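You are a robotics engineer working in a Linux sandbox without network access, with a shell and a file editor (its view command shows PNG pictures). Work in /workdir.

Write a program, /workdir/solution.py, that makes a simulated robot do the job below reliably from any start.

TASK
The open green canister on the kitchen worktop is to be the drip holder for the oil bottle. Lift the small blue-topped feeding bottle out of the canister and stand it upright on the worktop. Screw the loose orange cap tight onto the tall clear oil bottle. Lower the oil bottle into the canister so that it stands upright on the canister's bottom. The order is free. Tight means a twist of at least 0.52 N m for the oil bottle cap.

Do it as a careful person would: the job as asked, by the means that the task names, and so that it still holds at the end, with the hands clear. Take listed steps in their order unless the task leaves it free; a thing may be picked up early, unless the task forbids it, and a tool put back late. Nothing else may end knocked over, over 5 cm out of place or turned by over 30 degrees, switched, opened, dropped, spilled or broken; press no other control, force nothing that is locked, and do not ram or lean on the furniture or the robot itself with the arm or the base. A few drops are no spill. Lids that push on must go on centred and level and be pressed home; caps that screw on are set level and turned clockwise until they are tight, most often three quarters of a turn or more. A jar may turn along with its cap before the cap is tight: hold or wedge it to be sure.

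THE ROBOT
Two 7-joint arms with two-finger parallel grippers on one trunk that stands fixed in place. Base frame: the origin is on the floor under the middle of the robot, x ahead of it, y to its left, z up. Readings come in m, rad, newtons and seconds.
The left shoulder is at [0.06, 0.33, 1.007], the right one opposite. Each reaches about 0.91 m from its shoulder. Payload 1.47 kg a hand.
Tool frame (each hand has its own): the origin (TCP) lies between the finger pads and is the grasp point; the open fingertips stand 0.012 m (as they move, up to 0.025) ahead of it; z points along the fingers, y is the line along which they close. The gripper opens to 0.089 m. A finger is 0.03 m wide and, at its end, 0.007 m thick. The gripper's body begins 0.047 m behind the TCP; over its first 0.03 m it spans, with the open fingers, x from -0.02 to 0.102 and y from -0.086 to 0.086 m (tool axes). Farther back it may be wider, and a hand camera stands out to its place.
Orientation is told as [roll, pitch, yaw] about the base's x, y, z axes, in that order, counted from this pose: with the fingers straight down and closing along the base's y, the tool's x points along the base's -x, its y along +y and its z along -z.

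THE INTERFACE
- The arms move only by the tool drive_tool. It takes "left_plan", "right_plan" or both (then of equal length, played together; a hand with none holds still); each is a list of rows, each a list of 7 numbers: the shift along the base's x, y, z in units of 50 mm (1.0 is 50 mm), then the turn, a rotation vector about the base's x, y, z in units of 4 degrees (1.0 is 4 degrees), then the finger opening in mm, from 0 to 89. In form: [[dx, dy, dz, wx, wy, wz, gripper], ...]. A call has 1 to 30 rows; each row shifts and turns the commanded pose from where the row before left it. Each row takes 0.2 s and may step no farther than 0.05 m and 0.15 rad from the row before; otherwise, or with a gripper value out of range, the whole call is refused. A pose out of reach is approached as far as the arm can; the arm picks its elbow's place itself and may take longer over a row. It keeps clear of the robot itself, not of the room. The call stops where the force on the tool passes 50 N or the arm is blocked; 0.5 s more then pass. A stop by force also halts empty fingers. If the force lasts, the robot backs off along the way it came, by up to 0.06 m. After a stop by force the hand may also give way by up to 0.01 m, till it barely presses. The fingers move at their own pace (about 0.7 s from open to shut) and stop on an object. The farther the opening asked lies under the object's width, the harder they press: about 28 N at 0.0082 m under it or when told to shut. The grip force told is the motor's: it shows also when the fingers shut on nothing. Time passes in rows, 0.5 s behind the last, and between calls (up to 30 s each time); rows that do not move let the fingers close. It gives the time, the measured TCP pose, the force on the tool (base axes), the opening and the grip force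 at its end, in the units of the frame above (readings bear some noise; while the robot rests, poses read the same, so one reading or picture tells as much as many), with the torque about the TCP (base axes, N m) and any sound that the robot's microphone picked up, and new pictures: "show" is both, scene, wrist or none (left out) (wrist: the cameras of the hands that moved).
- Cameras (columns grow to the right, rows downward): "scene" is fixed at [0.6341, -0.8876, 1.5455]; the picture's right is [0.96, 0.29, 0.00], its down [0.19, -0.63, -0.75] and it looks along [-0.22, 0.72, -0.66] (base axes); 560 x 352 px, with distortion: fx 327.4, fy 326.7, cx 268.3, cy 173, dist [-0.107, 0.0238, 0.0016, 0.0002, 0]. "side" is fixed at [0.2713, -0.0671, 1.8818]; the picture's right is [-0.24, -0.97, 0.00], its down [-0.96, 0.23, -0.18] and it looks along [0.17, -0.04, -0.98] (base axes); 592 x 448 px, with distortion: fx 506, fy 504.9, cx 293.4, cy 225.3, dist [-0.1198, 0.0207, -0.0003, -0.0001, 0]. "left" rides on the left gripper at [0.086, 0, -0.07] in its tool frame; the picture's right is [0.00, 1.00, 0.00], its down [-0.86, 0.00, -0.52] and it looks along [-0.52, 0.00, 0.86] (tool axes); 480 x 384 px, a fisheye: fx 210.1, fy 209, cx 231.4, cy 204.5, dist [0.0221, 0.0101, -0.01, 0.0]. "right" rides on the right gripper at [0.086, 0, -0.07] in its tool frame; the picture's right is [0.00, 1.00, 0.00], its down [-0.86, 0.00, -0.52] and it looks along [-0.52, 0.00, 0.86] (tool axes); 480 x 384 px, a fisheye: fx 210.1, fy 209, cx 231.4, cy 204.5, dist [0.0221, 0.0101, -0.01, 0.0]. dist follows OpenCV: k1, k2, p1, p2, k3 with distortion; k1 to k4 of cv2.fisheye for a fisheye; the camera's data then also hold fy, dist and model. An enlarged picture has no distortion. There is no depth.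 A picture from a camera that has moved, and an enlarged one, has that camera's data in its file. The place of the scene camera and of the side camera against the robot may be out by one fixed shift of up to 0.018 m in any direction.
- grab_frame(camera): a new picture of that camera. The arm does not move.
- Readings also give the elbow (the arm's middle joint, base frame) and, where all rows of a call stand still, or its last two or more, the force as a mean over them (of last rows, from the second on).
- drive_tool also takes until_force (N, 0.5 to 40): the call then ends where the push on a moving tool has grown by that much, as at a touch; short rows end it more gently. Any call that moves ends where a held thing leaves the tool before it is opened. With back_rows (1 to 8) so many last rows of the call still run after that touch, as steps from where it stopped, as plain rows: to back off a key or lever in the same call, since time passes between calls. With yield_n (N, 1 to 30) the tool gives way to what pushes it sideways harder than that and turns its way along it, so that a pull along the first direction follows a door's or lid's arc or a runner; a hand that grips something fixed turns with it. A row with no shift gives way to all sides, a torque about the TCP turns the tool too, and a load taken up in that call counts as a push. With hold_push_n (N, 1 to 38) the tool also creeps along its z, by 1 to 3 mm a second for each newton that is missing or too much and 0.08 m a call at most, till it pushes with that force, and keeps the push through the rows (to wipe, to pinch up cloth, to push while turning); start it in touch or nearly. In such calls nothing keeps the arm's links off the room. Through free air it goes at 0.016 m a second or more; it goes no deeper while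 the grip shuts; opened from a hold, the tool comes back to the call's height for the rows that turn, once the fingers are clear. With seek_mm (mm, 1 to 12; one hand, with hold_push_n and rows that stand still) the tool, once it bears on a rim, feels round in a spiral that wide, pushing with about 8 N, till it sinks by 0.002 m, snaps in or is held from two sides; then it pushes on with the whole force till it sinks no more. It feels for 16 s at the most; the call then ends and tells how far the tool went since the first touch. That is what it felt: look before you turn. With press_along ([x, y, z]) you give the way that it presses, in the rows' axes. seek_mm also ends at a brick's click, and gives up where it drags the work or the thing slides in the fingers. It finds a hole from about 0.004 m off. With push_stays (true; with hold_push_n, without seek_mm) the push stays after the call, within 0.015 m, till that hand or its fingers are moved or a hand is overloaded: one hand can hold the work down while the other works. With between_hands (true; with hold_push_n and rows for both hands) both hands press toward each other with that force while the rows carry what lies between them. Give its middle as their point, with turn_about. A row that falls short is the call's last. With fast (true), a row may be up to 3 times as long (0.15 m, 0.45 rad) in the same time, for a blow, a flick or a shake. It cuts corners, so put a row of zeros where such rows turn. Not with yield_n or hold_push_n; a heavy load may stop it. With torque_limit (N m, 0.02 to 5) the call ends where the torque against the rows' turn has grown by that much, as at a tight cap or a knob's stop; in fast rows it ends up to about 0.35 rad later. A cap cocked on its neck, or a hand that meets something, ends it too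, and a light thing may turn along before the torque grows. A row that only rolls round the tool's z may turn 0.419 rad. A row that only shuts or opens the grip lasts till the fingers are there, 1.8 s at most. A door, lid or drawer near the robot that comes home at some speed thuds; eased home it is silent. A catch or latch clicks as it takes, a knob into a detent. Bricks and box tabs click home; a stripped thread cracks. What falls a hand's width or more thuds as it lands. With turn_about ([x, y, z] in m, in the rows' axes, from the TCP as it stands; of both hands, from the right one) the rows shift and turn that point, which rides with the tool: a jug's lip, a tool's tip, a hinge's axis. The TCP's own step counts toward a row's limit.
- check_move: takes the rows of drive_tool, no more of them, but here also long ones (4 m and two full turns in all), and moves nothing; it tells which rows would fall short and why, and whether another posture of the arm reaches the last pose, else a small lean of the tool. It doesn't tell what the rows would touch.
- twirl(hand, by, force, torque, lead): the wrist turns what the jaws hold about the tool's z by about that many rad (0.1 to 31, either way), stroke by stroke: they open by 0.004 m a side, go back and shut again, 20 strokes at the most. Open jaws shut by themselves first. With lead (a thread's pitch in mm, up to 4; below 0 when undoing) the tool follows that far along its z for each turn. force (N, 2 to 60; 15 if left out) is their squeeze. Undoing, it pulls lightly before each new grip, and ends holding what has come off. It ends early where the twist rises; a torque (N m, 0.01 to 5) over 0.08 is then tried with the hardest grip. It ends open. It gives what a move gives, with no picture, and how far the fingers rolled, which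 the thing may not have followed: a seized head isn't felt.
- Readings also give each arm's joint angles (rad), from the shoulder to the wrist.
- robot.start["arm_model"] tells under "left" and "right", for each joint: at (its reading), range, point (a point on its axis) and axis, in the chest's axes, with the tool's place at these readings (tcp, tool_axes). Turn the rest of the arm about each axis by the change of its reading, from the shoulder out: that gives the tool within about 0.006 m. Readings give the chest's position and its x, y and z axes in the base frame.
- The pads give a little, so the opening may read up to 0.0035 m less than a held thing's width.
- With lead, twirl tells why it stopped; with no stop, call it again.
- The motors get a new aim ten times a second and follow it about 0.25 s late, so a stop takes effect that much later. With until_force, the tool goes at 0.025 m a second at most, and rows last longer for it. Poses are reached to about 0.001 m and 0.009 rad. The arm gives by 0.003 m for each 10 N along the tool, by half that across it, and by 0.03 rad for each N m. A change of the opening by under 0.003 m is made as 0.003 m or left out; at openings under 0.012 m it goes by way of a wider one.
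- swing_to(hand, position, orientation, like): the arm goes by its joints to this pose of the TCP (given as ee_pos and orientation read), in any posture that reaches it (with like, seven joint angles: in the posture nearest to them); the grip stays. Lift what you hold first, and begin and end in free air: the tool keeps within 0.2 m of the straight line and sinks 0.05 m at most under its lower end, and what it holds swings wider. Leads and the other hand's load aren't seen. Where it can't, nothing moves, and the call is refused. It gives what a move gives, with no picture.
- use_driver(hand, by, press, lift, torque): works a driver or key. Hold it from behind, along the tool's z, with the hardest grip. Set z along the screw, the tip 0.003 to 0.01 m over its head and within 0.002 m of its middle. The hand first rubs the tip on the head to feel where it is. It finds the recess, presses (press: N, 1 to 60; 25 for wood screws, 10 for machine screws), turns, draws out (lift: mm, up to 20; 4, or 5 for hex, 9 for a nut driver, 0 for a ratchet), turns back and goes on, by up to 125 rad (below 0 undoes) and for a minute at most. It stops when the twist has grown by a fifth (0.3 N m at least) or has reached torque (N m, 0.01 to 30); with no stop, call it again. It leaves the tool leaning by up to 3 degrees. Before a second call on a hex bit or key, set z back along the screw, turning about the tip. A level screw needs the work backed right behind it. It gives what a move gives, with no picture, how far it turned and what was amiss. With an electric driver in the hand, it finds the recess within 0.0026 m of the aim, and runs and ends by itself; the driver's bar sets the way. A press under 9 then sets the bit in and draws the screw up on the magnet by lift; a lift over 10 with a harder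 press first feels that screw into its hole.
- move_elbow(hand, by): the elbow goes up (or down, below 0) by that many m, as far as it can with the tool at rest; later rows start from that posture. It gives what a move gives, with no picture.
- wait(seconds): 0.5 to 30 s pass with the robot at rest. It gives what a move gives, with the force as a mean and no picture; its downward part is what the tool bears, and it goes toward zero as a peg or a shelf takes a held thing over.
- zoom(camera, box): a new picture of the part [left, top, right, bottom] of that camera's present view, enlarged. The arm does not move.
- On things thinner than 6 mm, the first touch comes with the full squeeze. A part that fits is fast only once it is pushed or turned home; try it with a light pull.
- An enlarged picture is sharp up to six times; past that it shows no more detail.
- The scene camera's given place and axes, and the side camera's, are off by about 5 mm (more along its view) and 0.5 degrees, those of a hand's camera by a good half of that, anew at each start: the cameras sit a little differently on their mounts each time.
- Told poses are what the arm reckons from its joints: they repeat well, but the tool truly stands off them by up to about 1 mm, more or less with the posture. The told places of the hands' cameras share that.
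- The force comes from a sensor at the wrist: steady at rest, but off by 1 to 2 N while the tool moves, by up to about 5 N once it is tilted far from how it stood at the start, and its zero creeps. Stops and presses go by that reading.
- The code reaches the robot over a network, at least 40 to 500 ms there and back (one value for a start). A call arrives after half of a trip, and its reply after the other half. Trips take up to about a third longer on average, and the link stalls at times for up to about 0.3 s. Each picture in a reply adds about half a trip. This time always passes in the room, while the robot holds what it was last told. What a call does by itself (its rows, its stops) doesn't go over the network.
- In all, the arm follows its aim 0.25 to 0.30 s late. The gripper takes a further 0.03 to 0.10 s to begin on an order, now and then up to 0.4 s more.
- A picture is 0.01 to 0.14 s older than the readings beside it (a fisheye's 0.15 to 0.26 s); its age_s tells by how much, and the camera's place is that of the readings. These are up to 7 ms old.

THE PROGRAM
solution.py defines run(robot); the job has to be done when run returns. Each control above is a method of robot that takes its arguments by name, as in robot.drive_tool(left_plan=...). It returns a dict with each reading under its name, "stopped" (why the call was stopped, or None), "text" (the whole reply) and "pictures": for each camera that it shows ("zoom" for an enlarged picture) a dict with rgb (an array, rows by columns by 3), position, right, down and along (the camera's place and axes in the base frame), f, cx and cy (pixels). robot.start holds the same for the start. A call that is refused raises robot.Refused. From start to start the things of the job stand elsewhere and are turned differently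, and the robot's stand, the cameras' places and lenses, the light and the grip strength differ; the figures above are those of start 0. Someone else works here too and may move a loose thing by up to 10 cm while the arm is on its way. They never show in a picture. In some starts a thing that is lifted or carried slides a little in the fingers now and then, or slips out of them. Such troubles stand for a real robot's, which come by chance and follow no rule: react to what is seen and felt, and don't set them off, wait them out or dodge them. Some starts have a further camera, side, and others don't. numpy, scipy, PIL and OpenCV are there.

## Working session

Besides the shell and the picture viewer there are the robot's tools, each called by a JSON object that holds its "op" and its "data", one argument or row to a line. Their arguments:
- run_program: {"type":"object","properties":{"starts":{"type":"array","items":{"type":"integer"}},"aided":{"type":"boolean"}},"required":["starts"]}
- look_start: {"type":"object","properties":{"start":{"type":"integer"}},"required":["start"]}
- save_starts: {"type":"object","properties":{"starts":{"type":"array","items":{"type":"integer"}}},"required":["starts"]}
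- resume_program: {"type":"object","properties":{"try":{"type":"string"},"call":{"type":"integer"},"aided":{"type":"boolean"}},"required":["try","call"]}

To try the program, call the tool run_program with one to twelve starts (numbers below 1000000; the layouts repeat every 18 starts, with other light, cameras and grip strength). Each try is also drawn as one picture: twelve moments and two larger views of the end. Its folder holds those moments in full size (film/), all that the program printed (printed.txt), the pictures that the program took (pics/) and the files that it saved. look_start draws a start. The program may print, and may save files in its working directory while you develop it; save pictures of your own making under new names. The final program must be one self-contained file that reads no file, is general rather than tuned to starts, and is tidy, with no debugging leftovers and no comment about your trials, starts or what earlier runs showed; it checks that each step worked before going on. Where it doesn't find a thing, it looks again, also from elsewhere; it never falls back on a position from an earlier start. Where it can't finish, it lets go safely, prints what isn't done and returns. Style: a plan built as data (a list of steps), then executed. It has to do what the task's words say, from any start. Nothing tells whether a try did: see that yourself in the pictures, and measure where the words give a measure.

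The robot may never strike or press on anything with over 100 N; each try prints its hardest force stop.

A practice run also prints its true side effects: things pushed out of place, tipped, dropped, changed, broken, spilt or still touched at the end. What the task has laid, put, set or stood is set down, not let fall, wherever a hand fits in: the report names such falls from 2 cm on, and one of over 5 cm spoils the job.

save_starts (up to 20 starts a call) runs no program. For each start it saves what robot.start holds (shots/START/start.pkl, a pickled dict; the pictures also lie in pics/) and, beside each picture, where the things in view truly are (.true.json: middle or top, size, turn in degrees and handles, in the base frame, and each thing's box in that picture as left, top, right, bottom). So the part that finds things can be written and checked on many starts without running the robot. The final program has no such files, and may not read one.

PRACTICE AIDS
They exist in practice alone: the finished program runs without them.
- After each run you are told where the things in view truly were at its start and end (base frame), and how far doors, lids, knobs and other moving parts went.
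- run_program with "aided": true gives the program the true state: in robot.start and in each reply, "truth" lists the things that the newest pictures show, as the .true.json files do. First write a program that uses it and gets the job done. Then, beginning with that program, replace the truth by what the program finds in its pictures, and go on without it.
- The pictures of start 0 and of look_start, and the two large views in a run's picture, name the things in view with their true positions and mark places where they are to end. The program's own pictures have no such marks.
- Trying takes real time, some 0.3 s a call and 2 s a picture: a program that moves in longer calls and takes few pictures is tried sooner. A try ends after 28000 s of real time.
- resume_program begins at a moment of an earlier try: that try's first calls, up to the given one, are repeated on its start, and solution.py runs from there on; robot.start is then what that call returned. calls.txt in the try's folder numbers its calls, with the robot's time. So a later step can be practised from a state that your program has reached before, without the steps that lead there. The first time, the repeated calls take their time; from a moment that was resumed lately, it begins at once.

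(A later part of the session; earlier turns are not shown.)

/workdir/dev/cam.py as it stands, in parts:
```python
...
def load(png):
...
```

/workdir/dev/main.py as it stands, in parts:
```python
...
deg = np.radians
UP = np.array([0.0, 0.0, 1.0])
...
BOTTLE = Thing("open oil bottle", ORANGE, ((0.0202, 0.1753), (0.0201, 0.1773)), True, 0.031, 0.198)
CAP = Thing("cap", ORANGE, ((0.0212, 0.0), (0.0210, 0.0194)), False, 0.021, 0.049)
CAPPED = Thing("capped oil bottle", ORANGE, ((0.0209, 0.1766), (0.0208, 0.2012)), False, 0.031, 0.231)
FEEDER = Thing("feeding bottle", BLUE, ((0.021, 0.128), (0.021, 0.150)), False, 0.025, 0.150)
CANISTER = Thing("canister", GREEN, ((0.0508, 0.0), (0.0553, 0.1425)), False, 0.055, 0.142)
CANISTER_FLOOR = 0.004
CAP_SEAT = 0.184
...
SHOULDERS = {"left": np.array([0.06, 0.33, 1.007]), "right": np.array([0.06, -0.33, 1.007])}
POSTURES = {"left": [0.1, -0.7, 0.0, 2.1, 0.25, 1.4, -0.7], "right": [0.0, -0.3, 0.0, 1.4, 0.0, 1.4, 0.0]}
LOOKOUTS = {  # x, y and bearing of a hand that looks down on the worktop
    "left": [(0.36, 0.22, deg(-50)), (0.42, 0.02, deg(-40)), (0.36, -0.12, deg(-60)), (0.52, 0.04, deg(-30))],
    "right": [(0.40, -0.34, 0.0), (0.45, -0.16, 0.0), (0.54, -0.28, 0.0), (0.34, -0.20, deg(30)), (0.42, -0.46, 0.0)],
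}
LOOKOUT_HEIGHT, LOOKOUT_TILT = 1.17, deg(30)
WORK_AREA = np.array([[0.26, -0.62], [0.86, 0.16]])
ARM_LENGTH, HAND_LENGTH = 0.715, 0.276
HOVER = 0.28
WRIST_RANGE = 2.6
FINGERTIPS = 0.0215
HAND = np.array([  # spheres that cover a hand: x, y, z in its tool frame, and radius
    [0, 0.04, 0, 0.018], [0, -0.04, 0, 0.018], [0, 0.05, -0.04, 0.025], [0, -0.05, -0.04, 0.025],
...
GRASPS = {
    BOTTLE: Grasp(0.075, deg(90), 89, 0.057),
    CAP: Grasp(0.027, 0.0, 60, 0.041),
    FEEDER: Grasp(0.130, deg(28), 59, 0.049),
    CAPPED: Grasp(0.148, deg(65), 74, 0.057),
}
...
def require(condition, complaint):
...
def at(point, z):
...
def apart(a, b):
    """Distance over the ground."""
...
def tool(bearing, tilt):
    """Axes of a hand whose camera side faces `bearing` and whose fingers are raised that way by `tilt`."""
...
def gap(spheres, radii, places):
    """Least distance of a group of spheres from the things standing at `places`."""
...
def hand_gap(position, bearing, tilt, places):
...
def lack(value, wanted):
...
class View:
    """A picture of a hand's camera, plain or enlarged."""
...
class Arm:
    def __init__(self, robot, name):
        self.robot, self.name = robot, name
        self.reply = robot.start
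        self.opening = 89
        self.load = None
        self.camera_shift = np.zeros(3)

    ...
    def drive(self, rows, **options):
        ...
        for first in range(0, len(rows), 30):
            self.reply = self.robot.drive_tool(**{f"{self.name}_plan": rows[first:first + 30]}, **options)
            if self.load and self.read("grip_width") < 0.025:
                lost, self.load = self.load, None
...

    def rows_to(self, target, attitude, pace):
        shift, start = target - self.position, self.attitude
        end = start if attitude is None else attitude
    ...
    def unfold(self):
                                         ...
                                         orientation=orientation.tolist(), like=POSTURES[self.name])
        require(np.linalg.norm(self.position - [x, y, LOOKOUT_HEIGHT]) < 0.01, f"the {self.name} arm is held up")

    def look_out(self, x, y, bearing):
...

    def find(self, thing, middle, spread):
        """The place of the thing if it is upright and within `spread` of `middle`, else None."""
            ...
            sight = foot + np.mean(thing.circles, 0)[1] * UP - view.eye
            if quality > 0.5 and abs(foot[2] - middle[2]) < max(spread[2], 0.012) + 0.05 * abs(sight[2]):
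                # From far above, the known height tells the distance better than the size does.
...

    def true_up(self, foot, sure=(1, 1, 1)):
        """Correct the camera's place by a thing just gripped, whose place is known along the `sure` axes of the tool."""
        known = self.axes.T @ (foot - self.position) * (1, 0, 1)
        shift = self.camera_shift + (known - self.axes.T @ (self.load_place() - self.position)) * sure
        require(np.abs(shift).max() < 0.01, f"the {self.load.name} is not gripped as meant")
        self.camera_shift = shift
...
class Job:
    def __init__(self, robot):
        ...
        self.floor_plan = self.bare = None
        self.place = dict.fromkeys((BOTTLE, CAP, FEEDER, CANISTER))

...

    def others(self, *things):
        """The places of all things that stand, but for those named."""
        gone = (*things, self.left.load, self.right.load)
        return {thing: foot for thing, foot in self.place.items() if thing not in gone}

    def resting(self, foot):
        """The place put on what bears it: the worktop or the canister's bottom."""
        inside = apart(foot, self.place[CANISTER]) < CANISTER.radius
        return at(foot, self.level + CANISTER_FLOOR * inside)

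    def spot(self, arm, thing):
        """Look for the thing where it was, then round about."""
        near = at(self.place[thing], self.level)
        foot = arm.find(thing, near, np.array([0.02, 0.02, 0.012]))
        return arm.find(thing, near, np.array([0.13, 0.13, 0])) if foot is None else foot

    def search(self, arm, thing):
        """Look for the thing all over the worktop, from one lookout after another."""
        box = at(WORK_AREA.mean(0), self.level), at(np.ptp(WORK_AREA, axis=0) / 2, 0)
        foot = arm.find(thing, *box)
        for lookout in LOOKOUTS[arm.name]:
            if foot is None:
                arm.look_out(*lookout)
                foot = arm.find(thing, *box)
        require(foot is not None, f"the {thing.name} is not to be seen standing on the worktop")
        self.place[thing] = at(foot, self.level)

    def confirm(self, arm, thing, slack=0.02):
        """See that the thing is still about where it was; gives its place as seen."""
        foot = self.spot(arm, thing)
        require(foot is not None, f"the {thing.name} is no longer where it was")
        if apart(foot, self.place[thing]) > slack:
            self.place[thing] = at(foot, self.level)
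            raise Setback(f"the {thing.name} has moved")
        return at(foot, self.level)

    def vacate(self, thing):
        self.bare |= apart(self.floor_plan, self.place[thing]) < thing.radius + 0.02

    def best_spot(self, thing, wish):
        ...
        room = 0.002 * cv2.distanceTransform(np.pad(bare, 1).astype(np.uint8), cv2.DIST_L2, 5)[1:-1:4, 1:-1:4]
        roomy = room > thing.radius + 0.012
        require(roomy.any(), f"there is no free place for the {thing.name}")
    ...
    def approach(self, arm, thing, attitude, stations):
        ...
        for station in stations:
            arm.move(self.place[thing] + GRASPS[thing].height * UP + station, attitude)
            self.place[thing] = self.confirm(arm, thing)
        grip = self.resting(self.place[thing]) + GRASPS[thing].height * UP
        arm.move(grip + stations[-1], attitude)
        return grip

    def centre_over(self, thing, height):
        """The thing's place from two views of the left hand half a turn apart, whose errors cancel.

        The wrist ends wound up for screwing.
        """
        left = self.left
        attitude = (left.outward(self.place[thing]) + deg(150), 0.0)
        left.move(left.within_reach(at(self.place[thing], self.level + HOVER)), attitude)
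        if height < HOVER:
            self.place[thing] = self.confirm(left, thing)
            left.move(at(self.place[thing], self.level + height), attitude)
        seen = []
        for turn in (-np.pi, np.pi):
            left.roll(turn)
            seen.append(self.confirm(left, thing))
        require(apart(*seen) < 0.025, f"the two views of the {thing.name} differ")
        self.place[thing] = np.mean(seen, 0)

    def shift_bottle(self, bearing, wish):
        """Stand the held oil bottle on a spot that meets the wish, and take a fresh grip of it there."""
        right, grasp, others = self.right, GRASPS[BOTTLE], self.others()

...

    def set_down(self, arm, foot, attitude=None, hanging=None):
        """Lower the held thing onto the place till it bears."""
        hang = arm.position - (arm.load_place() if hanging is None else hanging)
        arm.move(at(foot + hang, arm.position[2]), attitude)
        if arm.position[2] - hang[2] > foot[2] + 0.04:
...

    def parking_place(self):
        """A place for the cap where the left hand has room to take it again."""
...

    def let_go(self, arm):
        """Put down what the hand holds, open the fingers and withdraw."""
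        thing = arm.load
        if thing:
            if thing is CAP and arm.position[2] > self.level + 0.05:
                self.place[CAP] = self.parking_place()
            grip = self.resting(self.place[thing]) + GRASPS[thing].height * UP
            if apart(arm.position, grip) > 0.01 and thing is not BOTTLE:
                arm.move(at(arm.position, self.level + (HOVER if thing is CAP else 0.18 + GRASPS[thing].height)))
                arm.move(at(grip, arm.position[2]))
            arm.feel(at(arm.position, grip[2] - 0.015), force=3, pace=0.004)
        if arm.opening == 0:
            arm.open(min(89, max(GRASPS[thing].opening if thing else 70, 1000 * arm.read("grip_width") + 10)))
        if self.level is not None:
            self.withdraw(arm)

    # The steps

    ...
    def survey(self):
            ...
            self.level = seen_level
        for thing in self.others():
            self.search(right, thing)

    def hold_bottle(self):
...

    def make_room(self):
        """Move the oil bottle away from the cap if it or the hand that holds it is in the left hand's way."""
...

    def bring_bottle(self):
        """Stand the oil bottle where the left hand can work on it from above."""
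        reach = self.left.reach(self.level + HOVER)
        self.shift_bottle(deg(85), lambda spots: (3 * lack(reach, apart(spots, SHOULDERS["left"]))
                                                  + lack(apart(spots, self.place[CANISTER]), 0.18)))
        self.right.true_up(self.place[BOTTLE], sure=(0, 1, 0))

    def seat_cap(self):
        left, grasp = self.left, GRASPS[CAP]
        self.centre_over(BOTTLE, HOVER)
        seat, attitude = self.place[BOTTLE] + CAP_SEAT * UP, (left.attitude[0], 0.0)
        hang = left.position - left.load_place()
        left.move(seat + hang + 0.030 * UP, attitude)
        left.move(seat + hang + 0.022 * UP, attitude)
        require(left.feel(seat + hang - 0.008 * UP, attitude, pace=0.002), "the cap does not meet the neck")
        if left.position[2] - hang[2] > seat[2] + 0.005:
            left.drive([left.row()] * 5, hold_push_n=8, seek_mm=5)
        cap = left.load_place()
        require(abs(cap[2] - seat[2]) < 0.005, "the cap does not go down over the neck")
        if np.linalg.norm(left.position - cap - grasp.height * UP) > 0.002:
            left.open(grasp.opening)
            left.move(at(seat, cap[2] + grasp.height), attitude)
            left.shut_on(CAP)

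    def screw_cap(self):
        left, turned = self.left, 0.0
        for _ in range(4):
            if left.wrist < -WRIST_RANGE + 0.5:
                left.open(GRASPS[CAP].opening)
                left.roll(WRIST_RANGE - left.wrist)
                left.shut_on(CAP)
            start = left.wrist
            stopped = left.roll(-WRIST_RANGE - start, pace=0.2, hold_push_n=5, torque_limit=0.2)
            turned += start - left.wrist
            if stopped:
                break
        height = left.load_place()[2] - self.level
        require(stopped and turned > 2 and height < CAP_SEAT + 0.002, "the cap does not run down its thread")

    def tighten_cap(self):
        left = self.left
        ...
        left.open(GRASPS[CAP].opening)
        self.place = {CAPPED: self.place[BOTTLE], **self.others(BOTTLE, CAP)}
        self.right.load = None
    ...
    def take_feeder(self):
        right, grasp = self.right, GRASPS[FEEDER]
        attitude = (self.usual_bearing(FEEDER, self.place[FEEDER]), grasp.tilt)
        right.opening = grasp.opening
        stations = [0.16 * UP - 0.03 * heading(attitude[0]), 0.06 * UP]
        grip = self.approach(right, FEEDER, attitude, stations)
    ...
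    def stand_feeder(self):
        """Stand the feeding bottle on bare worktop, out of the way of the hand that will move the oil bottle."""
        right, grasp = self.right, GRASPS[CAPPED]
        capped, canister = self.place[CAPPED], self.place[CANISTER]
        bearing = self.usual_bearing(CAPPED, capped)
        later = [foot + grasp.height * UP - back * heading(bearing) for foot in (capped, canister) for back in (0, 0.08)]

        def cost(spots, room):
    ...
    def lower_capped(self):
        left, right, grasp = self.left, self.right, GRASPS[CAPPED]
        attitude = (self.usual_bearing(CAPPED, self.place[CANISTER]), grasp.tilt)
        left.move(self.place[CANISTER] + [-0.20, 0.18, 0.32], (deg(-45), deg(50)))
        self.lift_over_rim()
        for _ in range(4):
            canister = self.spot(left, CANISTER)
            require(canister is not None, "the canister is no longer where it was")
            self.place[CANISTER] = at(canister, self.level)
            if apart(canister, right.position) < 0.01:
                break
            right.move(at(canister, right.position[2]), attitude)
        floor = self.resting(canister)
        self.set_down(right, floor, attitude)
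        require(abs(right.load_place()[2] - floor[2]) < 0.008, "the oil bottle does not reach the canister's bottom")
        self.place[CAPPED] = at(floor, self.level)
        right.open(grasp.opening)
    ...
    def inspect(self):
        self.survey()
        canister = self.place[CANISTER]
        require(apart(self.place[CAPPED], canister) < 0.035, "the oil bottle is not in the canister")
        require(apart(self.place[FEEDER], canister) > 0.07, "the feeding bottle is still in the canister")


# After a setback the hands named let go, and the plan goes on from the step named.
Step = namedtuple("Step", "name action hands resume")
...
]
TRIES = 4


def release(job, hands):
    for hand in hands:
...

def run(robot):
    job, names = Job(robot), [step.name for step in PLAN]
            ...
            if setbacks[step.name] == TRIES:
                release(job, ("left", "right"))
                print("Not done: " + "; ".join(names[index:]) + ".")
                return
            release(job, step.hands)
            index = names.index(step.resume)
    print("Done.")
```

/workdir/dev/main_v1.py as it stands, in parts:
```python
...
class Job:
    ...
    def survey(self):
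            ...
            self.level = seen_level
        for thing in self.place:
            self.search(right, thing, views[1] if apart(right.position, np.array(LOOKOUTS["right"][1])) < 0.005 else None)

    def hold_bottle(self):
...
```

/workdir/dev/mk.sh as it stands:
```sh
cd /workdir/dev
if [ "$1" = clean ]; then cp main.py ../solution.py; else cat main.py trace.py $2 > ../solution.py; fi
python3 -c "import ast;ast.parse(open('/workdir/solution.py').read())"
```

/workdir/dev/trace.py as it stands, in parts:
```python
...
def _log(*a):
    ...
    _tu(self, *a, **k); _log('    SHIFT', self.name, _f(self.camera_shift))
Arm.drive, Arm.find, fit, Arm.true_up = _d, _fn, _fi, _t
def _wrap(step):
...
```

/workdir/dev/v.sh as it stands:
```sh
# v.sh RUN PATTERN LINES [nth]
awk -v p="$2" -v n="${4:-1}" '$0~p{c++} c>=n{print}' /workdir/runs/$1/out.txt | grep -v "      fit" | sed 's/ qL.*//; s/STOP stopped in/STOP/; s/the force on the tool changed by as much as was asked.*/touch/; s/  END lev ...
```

```bash
cd /workdir/dev; cp main.py main_v2.py; python3 - <<'EOF'
import re
s=open('main.py').read()
def rep(a,b,n=1):
    global s
    assert s.count(a)==n,(a,s.count(a))
    s=s.replace(a,b)
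def cut(a,b,new):
    global s
    i=s.index(a); j=s.index(b,i)
    s=s[:i]+new+s[j:]

rep('"right": [0.0, -0.3, 0.0, 1.4, 0.0, 1.4, 0.0]}','"right": [-0.8, -0.95, 0.4, 2.3, 0.6, 1.3, -0.55]}')
rep('ARM_LENGTH, HAND_LENGTH = 0.715, 0.276\nHOVER = 0.28','ARM_LENGTH, HAND_LENGTH = 0.72, 0.276\nHOVER = 0.25')
rep('''        self.reply = robot.start
        self.opening = 89
''','''        self.reply = robot.start
        self.aim = self.position
        self.opening = 89
''')
rep('''            self.reply = self.robot.drive_tool(**{f"{self.name}_plan": rows[first:first + 30]}, **options)
''','''            part = rows[first:first + 30]
            self.reply = self.robot.drive_tool(**{f"{self.name}_plan": part}, **options)
            lag = self.aim + 0.05 * np.sum(part, 0)[:3] - self.position
            self.aim = self.position + (0 if options or np.linalg.norm(lag) > 0.003 else lag / 2)
''')
rep("shift, start = target - self.position, self.attitude","shift, start = target - self.aim, self.attitude")
rep('''        require(np.linalg.norm(self.position - [x, y, LOOKOUT_HEIGHT]) < 0.01, f"the {self.name} arm is held up")
''','''        self.aim = self.position
        require(np.linalg.norm(self.position - [x, y, LOOKOUT_HEIGHT]) < 0.01, f"the {self.name} arm is held up")
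''')
rep("    def find(self, thing, middle, spread):","    def find(self, thing, middle, spread, least=0.5):")
rep("if quality > 0.5 and abs","if quality > least and abs")
rep('''    def true_up(self, foot, sure=(1, 1, 1)):
        """Correct the camera's place by a thing just gripped, whose place is known along the `sure` axes of the tool."""
        known = self.axes.T @ (foot - self.position) * (1, 0, 1)
        shift = self.camera_shift + (known - self.axes.T @ (self.load_place() - self.position)) * sure
''','''    def true_up(self, foot):
        """Correct the camera's place by a thing just gripped, which stands at `foot` and midway between the fingers."""
        known = self.axes.T @ (foot - self.position) * (1, 0, 1)
        shift = self.camera_shift + known - self.axes.T @ (self.load_place() - self.position)
''')
rep("dict.fromkeys((BOTTLE, CAP, FEEDER, CANISTER))","dict.fromkeys((CANISTER, FEEDER, BOTTLE, CAP))")
cut("    def others(self","    def vacate(",'''    def others(self, *things):
        """The places of all things but those named."""
        return {thing: foot for thing, foot in self.place.items() if thing not in things}

    def resting(self, thing, foot):
        """The place put on what bears it: the worktop or the canister's bottom."""
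        inside = thing is not CANISTER and apart(foot, self.place[CANISTER]) < CANISTER.radius
        return at(foot, self.level + CANISTER_FLOOR * inside)

    def spot(self, arm, thing, middle, spread):
        """Look for the thing where it was and, more strictly, round about; gives its place or None."""
        foot = None
        if self.place[thing] is not None:
            foot = arm.find(thing, self.place[thing], np.array([0.02, 0.02, 0.012]))
        if foot is None:
            foot = arm.find(thing, at(middle, self.level), at(spread, 0), least=0.68)
        return None if foot is None else self.resting(thing, foot)

    def search(self, thing):
        """Look for the thing all over the worktop, from one lookout after another."""
        area = WORK_AREA.mean(0), np.ptp(WORK_AREA, axis=0) / 2
        foot = self.spot(self.right, thing, *area)
        for lookout in LOOKOUTS["right"]:
            if foot is None:
                self.right.look_out(*lookout)
                foot = self.spot(self.right, thing, *area)
        require(foot is not None, f"the {thing.name} is not to be seen standing on the worktop")
        self.place[thing] = foot

    def confirm(self, arm, thing, slack=0.02):
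        """See that the thing is still about where it was; gives its place as seen."""
        foot = self.spot(arm, thing, self.place[thing], (0.13, 0.13))
        require(foot is not None, f"the {thing.name} is no longer where it was")
        require(apart(foot, self.place[thing]) < slack, f"the {thing.name} has moved")
        return foot

''')
cut("            arm.move(self.place[thing] + GRASPS[thing].height * UP + station, attitude)","    def set_down(",'''            arm.move(self.place[thing] + GRASPS[thing].height * UP + station, attitude)
            self.place[thing] = self.confirm(arm, thing)
        grip = self.place[thing] + GRASPS[thing].height * UP
        arm.move(grip + stations[-1], attitude)
        return grip

    def capping_spot(self):
        """Where the left hand reaches the oil bottle from above and still has room to take the cap."""
        grasp, others, cap = GRASPS[BOTTLE], self.others(BOTTLE), self.place[CAP]
        reach = self.left.reach(self.level + HOVER)
        first = self.usual_bearing(BOTTLE, self.place[BOTTLE])

        def cost(spots, room):
            way = np.linspace(self.place[BOTTLE], spots, 6)[1:]
            hand_room = np.min([hand_gap(feet + grasp.height * UP, bearing, grasp.tilt, others)
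                                for feet, bearing in zip(way, np.linspace(first, CAPPING_BEARING, 6)[1:])], 0)
            bottle_room = gap(np.moveaxis(way, 0, 1), BOTTLE.radius, others)
            cap_room = hand_gap(spots + grasp.height * UP, CAPPING_BEARING, grasp.tilt, {CAP: cap})
            return (3 * lack(reach, apart(spots, SHOULDERS["left"])) + 0.3 * lack(room, 0.065)
                    + 2 * lack(hand_room, 0.02) + 2 * lack(bottle_room, 0.015) + lack(cap_room, 0.09)
                    + lack(apart(spots, cap), 0.14) + lack(apart(spots, self.place[CANISTER]), 0.18)
                    + 0.05 * apart(spots, cap))

        self.vacate(BOTTLE)
        return self.best_spot(BOTTLE, cost)

''')
rep("WRIST_RANGE = 2.6\n","WRIST_RANGE = 2.6\nCAPPING_BEARING = deg(85)\n")
rep('''    def set_down(self, arm, foot, attitude=None, hanging=None):
        """Lower the held thing onto the place till it bears."""
        hang = arm.position - (arm.load_place() if hanging is None else hanging)
''','''    def set_down(self, arm, foot, attitude):
        """Lower the held thing onto the place till it bears."""
        hang = arm.position - arm.load_place()
''')
cut("    def parking_place(","    # The steps",'''    def let_go(self, arm):
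        """Put back what the hand holds, open the fingers and withdraw."""
        thing = arm.load
        if thing:
            grip = self.place[thing] + GRASPS[thing].height * UP
            if apart(arm.position, grip) > 0.01 and thing is not BOTTLE:
                arm.move(at(arm.position, self.level + (HOVER if thing is CAP else 0.18 + GRASPS[thing].height)))
                arm.move(at(grip, arm.position[2]))
            arm.feel(at(arm.position, grip[2] - 0.015), force=3, pace=0.004)
        if arm.opening == 0:
            arm.open(min(89, max(GRASPS[thing].opening if thing else 70, 1000 * arm.read("grip_width") + 10)))
        if self.level is not None:
            self.withdraw(arm)
            arm.look_out(*LOOKOUTS[arm.name][0])

''')
rep('''        for thing in self.others():
            self.search(right, thing)
''','''        for thing in self.place:
            self.search(thing)
''')
cut("    def make_room(","        left.move(seat + hang + 0.030",'''    def bring_bottle(self):
        """Stand the oil bottle where it is to be capped, and take a fresh grip of it there."""
        right, grasp = self.right, GRASPS[BOTTLE]
        spot, attitude = self.capping_spot(), (CAPPING_BEARING, grasp.tilt)
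        right.move(right.position + 0.012 * UP, pace=0.006)
        right.move(at(spot, right.position[2]), attitude, pace=0.015)
        self.place[BOTTLE] = spot
        touched = right.feel(spot + (grasp.height - 0.025) * UP, attitude, force=3, pace=0.002)
        require(touched, "nothing bears the oil bottle")
        right.open(66)
        right.move(spot + grasp.height * UP, attitude)
        right.shut_on(BOTTLE)

    def sight_neck(self):
        """Find the neck by two views half a turn apart; their errors cancel, which also trues up the camera."""
        left, bottle = self.left, self.place[BOTTLE]
        left.opening = GRASPS[CAP].opening
        left.move(at(bottle, self.level + HOVER), (left.outward(bottle) - deg(30), 0.0))
        first = self.confirm(left, BOTTLE)
        left.roll(np.pi)
        second = self.confirm(left, BOTTLE)
        require(apart(first, second) < 0.025, "the two views of the neck differ")
        self.place[BOTTLE] = (first + second) / 2
        left.camera_shift += left.axes.T @ (first - second) / 2

    def take_cap(self):
        left, grasp = self.left, GRASPS[CAP]
        usual = left.outward(self.place[CAP]) + deg(150)
        attitude = (self.roomy_bearing(CAP, usual - deg(np.arange(0, 301, 10)), usual), 0.0)
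        self.approach(left, CAP, attitude, [(HOVER - grasp.height) * UP, 0.058 * UP])
        cap = self.place[CAP]
        left.move(cap + 0.044 * UP, attitude)
        touched = left.feel(cap + 0.004 * UP, attitude, pace=0.0015)
        rise = left.position[2] - FINGERTIPS - self.level
        require(touched and abs(rise) < 0.018, "the fingers do not reach the worktop beside the cap")
        self.level += rise
        self.place = {thing: foot + rise * UP for thing, foot in self.place.items()}
        left.move(self.place[CAP] + grasp.height * UP, attitude)
        left.shut_on(CAP)
        left.true_up(self.place[CAP])

    def seat_cap(self):
        left, grasp = self.left, GRASPS[CAP]
        seat = self.place[BOTTLE] + CAP_SEAT * UP
        attitude = (left.outward(seat) + deg(150), 0.0)
        left.move(at(left.position, self.level + HOVER))
        left.move(at(seat, self.level + HOVER), attitude)
        hang = left.position - left.load_place()
''')
rep('''        if np.linalg.norm(left.position - cap - grasp.height * UP) > 0.002:''','''        self.place[CAP] = at(seat, cap[2])
        if np.linalg.norm(left.position - cap - grasp.height * UP) > 0.002:''')
rep("self.place = {CAPPED: self.place[BOTTLE], **self.others(BOTTLE, CAP)}","self.place = {**self.others(BOTTLE, CAP), CAPPED: self.place[BOTTLE]}")
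rep('''            canister = self.spot(left, CANISTER)
            require(canister is not None, "the canister is no longer where it was")
            self.place[CANISTER] = at(canister, self.level)
''','''            canister = self.place[CANISTER] = self.confirm(left, CANISTER, 0.15)
''')
rep("floor = self.resting(canister)","floor = self.resting(CAPPED, canister)")
rep("self.place[CAPPED] = at(floor, self.level)","self.place[CAPPED] = floor")
cut("# After a setback the hands","TRIES = 4",'''# After a setback both hands let go and the plan goes on from the step named; if none is, the step is tried again.
Step = namedtuple("Step", "name action resume")
PLAN = [
    Step("unfold the arms", Job.unfold_arms, None),
    Step("find the things", Job.survey, None),
    Step("take hold of the oil bottle", Job.hold_bottle, "find the things"),
    Step("stand it ready for capping", Job.bring_bottle, "find the things"),
    Step("find its neck", Job.sight_neck, "find the things"),
    Step("pick up the cap", Job.take_cap, "find the things"),
    Step("set the cap on the neck", Job.seat_cap, "find the things"),
    Step("screw the cap down", Job.screw_cap, None),
    Step("tighten the cap", Job.tighten_cap, None),
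    Step("let go of the oil bottle", Job.leave_bottle, None),
    Step("find the things again", Job.survey, None),
    Step("take hold of the feeding bottle", Job.take_feeder, "find the things again"),
    Step("stand it on the worktop", Job.stand_feeder, "find the things again"),
    Step("take hold of the capped bottle", Job.take_capped, "find the things again"),
    Step("lower it into the canister", Job.lower_capped, "find the things again"),
    Step("check the result", Job.inspect, None),
]
''')
cut("def release(job","def run(",'''def release(job):
    for arm in (job.left, job.right):
        try:
            job.let_go(arm)
        except Setback as trouble:
            print(f"While letting go: {trouble}.")


''')
rep('''release(job, ("left", "right"))''','release(job)')
rep('''            release(job, step.hands)
            index = names.index(step.resume)
''','''            if step.resume:
                release(job)
                index = names.index(step.resume)
''')
rep('''        right, grasp = self.right, GRASPS[FEEDER]
        attitude = (self.usual_bearing(FEEDER''','''        right, grasp = self.right, GRASPS[FEEDER]
        if not self.in_canister(FEEDER):
            return
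        attitude = (self.usual_bearing(FEEDER''')
rep('''        capped, canister = self.place[CAPPED], self.place[CANISTER]
        bearing = self.usual_bearing(CAPPED, capped)
''','''        if not right.load:
            return
        capped, canister = self.place[CAPPED], self.place[CANISTER]
        bearing = self.usual_bearing(CAPPED, capped)
''')
rep('''        right, grasp = self.right, GRASPS[CAPPED]
        usual = self.usual_bearing(CAPPED, self.place[CAPPED])
''','''        right, grasp = self.right, GRASPS[CAPPED]
        if self.in_canister(CAPPED):
            return
        usual = self.usual_bearing(CAPPED, self.place[CAPPED])
''')
rep('''        left, right, grasp = self.left, self.right, GRASPS[CAPPED]
        attitude = (self.usual_bearing(CAPPED, self.place[CANISTER]), grasp.tilt)
''','''        left, right, grasp = self.left, self.right, GRASPS[CAPPED]
        if not right.load:
            return
        attitude = (self.usual_bearing(CAPPED, self.place[CANISTER]), grasp.tilt)
''')
rep('''    def spot(self, arm, thing, middle''','''    def in_canister(self, thing):
        return apart(self.place[thing], self.place[CANISTER]) < CANISTER.radius

    def spot(self, arm, thing, middle''')
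rep('''        canister = self.place[CANISTER]
        require(apart(self.place[CAPPED], canister) < 0.035, "the oil bottle is not in the canister")
        require(apart(self.place[FEEDER], canister) > 0.07, "the feeding bottle is still in the canister")
''','''        require(self.in_canister(CAPPED), "the oil bottle is not in the canister")
        require(not self.in_canister(FEEDER), "the feeding bottle is still in the canister")
''')
open('main.py','w').write(s)
EOF
python3 -c "import main"; ls ../runs/013_start14/pics | head -30; cat ../runs/013_start14/printed.txt | head; grep -n "END level" ../runs/013_start14/out.txt | head -2 | cut -c1-300
```

```text
000_left.json
000_left.png
000_right.json
000_right.png
000_scene.json
000_scene.png
006_right.json
006_right.png
008_right.json
008_right.png
009_right.json
009_right.png
011_zoom.json
011_zoom.png
012_right.json
012_right.png
013_zoom.json
013_zoom.png
014_right.json
014_right.png
015_zoom.json
015_zoom.png
016_right.json
016_right.png
017_zoom.json
017_zoom.png
021_right.json
021_right.png
022_zoom.json
022_zoom.png
Done.
2:  END level None {'open oil bottle': None, 'cap': None, 'feeding bottle': None, 'canister': None} qL [0.066, -0.834, 0.019, 2.295, 0.391, 1.314, -0.815] qR [-0.822, -0.962, 0.389, 2.295, 0.586, 1.311, -0.536]
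15:  END level 0.802 {'open oil bottle': [403.1, -131.1, 802.0], 'cap': [416.9, -49.0, 802.0], 'feeding bottle': [587.9, -37.1, 802.0], 'canister': [588.2, -39.5, 802.0]} qL [0.07, -0.831, 0.014, 2.292, 0.391, 1.316, -0.826] qR [-0.843, -0.97, 0.771, 2.082, 0.724, 1.3, -0.168]
```

```bash
cd /workdir/dev; cat > t8.py <<'EOF'
import glob,re,ast,os,sys,numpy as np,cv2,types
from PIL import Image
import main as M, off
tiles=[]
for d in sorted(glob.glob('/workdir/runs/%s_*'%sys.argv[1])):
    run=os.path.basename(d)
    names=sorted(os.path.basename(p)[:-4] for p in glob.glob(d+'/pics/*_right.png'))[1:3]
    views=[off.view(run,n) for n in names]
    line=[l for l in open(d+'/out.txt') if 'END level' in l][1]
    level=float(line.split()[2]); pl=ast.literal_eval(re.search(r'\{.*\}',line).group(0))
    job=M.Job(types.SimpleNamespace(start={'left_ee_pos':[0,0,0],'right_ee_pos':[0,0,0]}))
    job.level=level; job.floor_plan=M.level_grid(M.WORK_AREA,level); job.bare=M.agreement(views,job.floor_plan)>.3
    job.place={t:np.array(pl[t.name])/1000 for t in job.place}
    W=job.capping_spot(); cap=job.place[M.CAP]; b=job.place[M.BOTTLE]
    room=0.002*cv2.distanceTransform(job.bare.astype(np.uint8),cv2.DIST_L2,5)
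    ij=lambda p:tuple(np.round((p[:2]-M.WORK_AREA[0])/.002).astype(int))
    print(run,'bottle',b[:2].round(3),'cap',cap[:2].round(3),'W',W[:2].round(3),'dcap %.3f'%M.apart(W,cap),'reach %.3f/%.3f'%(M.apart(W,M.SHOULDERS['left']),job.left.reach(level+M.HOVER)),'room %.3f'%room[ij(W)])
    im=np.stack([job.bare*150]*3,-1).astype(np.uint8)
    for p,r,c in ((W,.031,(255,0,0)),(cap,.021,(255,160,0)),(b,.031,(255,255,0)),(job.place[M.CANISTER],.055,(0,255,0))):
        cv2.circle(im,ij(p)[::-1],int(r/.002),c,2)
    tiles.append(im[::-1,::-1])
Image.fromarray(np.concatenate([np.concatenate(tiles[i:i+4],1) for i in range(0,len(tiles),4)],0)).save('/tmp/m.png')
EOF
python3 t8.py 013
```

```text
013_start14 bottle [ 0.403 -0.131] cap [ 0.417 -0.049] W [ 0.436 -0.188] dcap 0.140 reach 0.640/0.644 room 0.079
013_start19 bottle [ 0.702 -0.142] cap [0.522 0.001] W [ 0.5  -0.14] dcap 0.142 reach 0.644/0.646 room 0.052
013_start20 bottle [ 0.396 -0.379] cap [0.424 0.007] W [ 0.444 -0.132] dcap 0.140 reach 0.601/0.645 room 0.085
013_start21 bottle [ 0.608 -0.273] cap [ 0.472 -0.05 ] W [ 0.452 -0.18 ] dcap 0.131 reach 0.643/0.645 room 0.047
013_start22 bottle [ 0.612 -0.339] cap [ 0.519 -0.05 ] W [ 0.5   -0.148] dcap 0.100 reach 0.650/0.645 room 0.049
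013_start23 bottle [ 0.453 -0.419] cap [ 0.469 -0.05 ] W [ 0.444 -0.188] dcap 0.140 reach 0.645/0.644 room 0.050
013_start24 bottle [ 0.37  -0.196] cap [ 0.426 -0.053] W [ 0.428 -0.196] dcap 0.143 reach 0.642/0.645 room 0.065
013_start25 bottle [ 0.476 -0.45 ] cap [ 0.47 -0.05] W [ 0.444 -0.188] dcap 0.141 reach 0.645/0.644 room 0.051
013_start27 bottle [ 0.49  -0.172] cap [0.519 0.001] W [ 0.484 -0.172] dcap 0.176 reach 0.657/0.643 room 0.046
013_start28 bottle [ 0.628 -0.162] cap [ 0.471 -0.002] W [ 0.508 -0.14 ] dcap 0.143 reach 0.649/0.649 room 0.116
013_start35 bottle [ 0.451 -0.202] cap [ 0.421 -0.05 ] W [ 0.452 -0.196] dcap 0.149 reach 0.656/0.645 room 0.045
013_start8 bottle [ 0.491 -0.141] cap [ 0.471 -0.054] W [ 0.444 -0.188] dcap 0.137 reach 0.645/0.647 room 0.043
```

View /tmp/m.png

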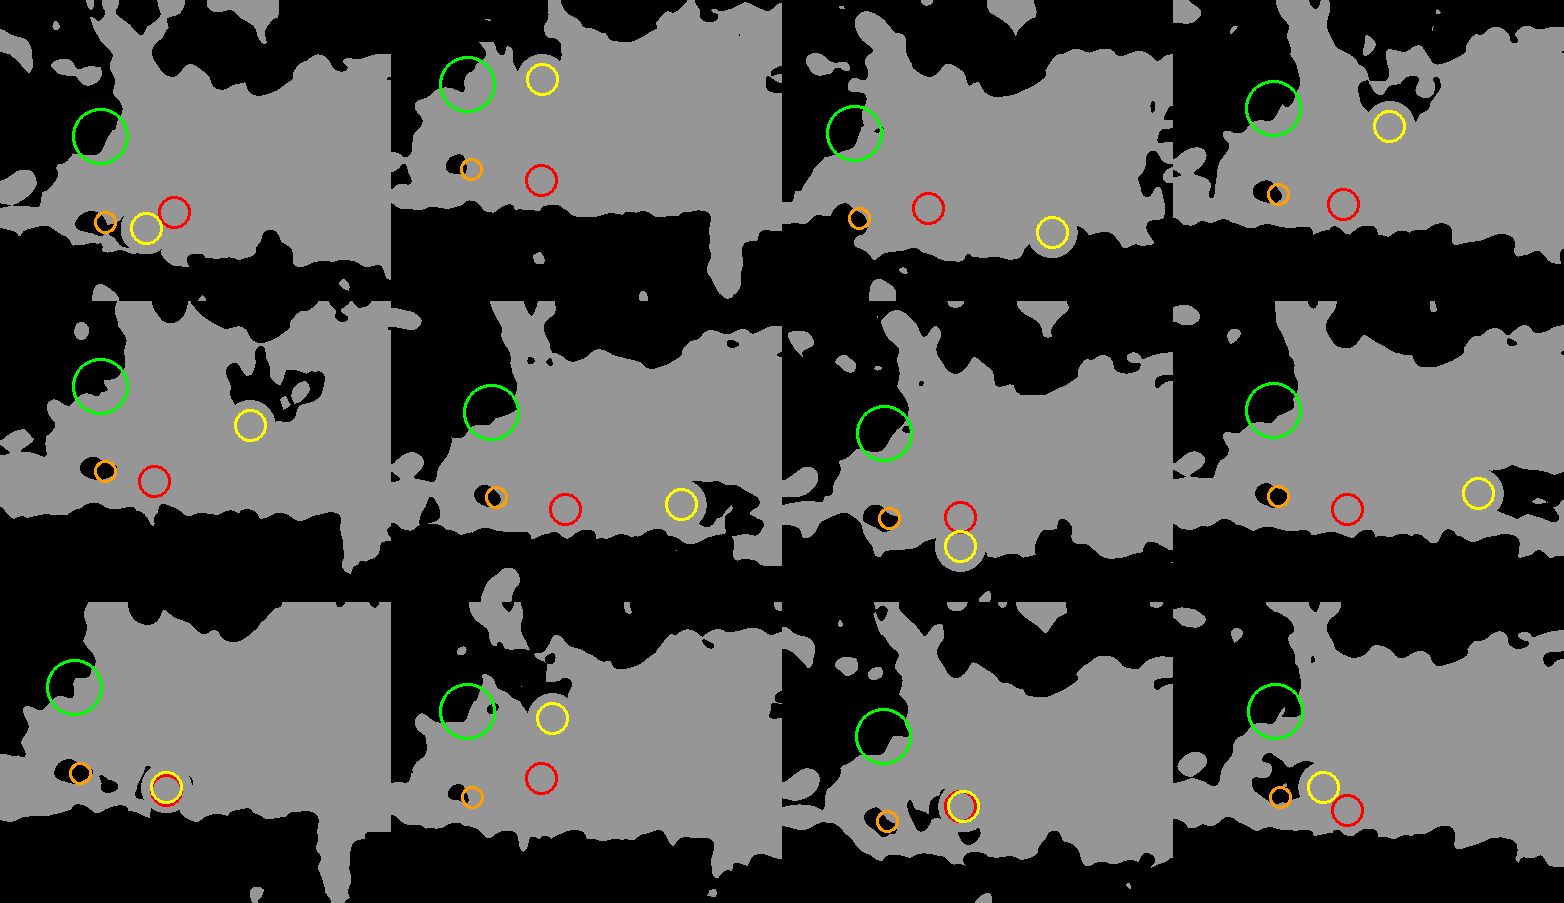

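```bash
cd /workdir/dev; python3 - <<'EOF'
s=open('main.py').read()
def rep(a,b,n=1):
    global s
    assert s.count(a)==n,(a,s.count(a))
    s=s.replace(a,b)
rep('''        self.bare |= apart(self.floor_plan, self.place[thing]) < thing.radius + 0.02
''','''        """Count as bare where the thing stands, and the patches that it hides."""
        distance = apart(self.floor_plan, self.place[thing])
        self.bare |= distance < thing.radius + 0.01
        disc = cv2.getStructuringElement(cv2.MORPH_ELLIPSE, (35, 35))
        self.bare |= (cv2.morphologyEx(self.bare.astype(np.uint8), cv2.MORPH_CLOSE, disc) > 0) & (distance < 0.12)
''')
rep("roomy = room > thing.radius + 0.012","roomy = room > thing.radius + 0.004")
open('main.py','w').write(s)
t=open('trace.py').read()
t=t.replace("Arm.drive, Arm.find, fit, Arm.true_up = _d, _fn, _fi, _t","""_mv, _vw = Arm.move, Arm.view
def _m(self, target, *a, **k):
    _mv(self, target, *a, **k); _log('      res', _f(self.position - target))
def _v(self):
    r = self.robot.grab_frame(camera=self.name)
    if r.get('truth'): _log('      TRUTH', [(t['name'][:14], _f(t.get('centre', t.get('top'))), t.get('tilt')) for t in r['truth'] if any(k in t['name'] for k in ('oil', 'cap', 'rack bottle', 'canister', 'feed'))])
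    return View(r['pictures'][self.name], self.axes @ self.camera_shift)
Arm.drive, Arm.find, fit, Arm.true_up, Arm.move, Arm.view = _d, _fn, _fi, _t, _m, _v""")
open('trace.py','w').write(t)
EOF
sed -i 's/grep -v "      fit"/grep -v "^      [fr]"/' v.sh
python3 t8.py 013; sh mk.sh dev; python3 -c "
import json;d=json.load(open('/workdir/shots/0/pics/000_scene.true.json')) if False else None"; ls ../shots/0 ../shots/0/pics 2>/dev/null| head -20; python3 - <<'EOF'
import json,glob
p=glob.glob('/workdir/shots/0/**/*scene.true.json',recursive=True)[0]
d=json.load(open(p))
for t in (d if isinstance(d,list) else d.get('things',d)): print(str(t)[:200])
EOF
```

```text
013_start14 bottle [ 0.403 -0.131] cap [ 0.417 -0.049] W [ 0.436 -0.188] dcap 0.140 reach 0.640/0.644 room 0.085
013_start19 bottle [ 0.702 -0.142] cap [0.522 0.001] W [ 0.5  -0.14] dcap 0.142 reach 0.644/0.646 room 0.052
013_start20 bottle [ 0.396 -0.379] cap [0.424 0.007] W [ 0.444 -0.132] dcap 0.140 reach 0.601/0.645 room 0.085
013_start21 bottle [ 0.608 -0.273] cap [ 0.472 -0.05 ] W [ 0.444 -0.188] dcap 0.141 reach 0.645/0.645 room 0.042
013_start22 bottle [ 0.612 -0.339] cap [ 0.519 -0.05 ] W [ 0.492 -0.156] dcap 0.109 reach 0.650/0.645 room 0.039
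013_start23 bottle [ 0.453 -0.419] cap [ 0.469 -0.05 ] W [ 0.444 -0.188] dcap 0.140 reach 0.645/0.644 room 0.050
013_start24 bottle [ 0.37  -0.196] cap [ 0.426 -0.053] W [ 0.412 -0.196] dcap 0.144 reach 0.633/0.645 room 0.066
013_start25 bottle [ 0.476 -0.45 ] cap [ 0.47 -0.05] W [ 0.444 -0.188] dcap 0.141 reach 0.645/0.644 room 0.051
013_start27 bottle [ 0.49  -0.172] cap [0.519 0.001] W [ 0.5  -0.14] dcap 0.142 reach 0.644/0.643 room 0.058
013_start28 bottle [ 0.628 -0.162] cap [ 0.471 -0.002] W [ 0.508 -0.14 ] dcap 0.143 reach 0.649/0.649 room 0.116
013_start35 bottle [ 0.451 -0.202] cap [ 0.421 -0.05 ] W [ 0.444 -0.188] dcap 0.140 reach 0.645/0.645 room 0.098
013_start8 bottle [ 0.491 -0.141] cap [ 0.471 -0.054] W [ 0.444 -0.188] dcap 0.137 reach 0.645/0.647 room 0.048
../shots/0:
pics
start.pkl

../shots/0/pics:
000_left.json
000_left.png
000_left.true.json
000_right.json
000_right.png
000_right.true.json
000_scene.json
000_scene.png
000_scene.true.json
000_side.json
000_side.png
000_side.true.json
{'name': 'feeding bottle', 'centre': [0.59, -0.04, 0.879], 'size': [0.05, 0.05, 0.15], 'yaw': -90.0, 'tilt': 0, 'foot_top_z': [0.804, 0.954], 'box': [320, 137, 336, 155]}
{'name': 'terrazzo worktop', 'top': [0.51, -0.23, 0.8], 'size': [0.54, 0.3], 'yaw': -90.0, 'box': [-28, 87, 452, 364]}
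{'name': 'oil bottle', 'centre': [0.425, -0.248, 0.899], 'size': [0.062, 0.062, 0.198], 'yaw': 177.0, 'tilt': 0, 'foot_top_z': [0.8, 0.998], 'box': [247, 156, 269, 218]}
{'name': 'canister', 'centre': [0.59, -0.04, 0.871], 'size': [0.11, 0.11, 0.142], 'yaw': -90.0, 'tilt': 0, 'foot_top_z': [0.8, 0.942], 'box': [309, 134, 347, 189]}
{'name': 'drinking glass', 'centre': [0.74, 0.22, 1.291], 'size': [0.074, 0.07, 0.11], 'yaw': -90.0, 'tilt': 180, 'foot_top_z': [1.236, 1.346], 'box': [387, -10, 420, 33]}
{'name': 'soup bowl', 'centre': [0.78, 0.07, 1.272], 'size': [0.17, 0.162, 0.071], 'yaw': -90.0, 'tilt': 180, 'foot_top_z': [1.236, 1.307], 'box': [387, 16, 448, 60]}
{'name': 'oil bottle cap', 'centre': [0.42, -0.05, 0.81], 'size': [0.042, 0.042, 0.02], 'yaw': -90.0, 'tilt': 0, 'foot_top_z': [0.8, 0.82], 'box': [269, 159, 281, 175]}
```

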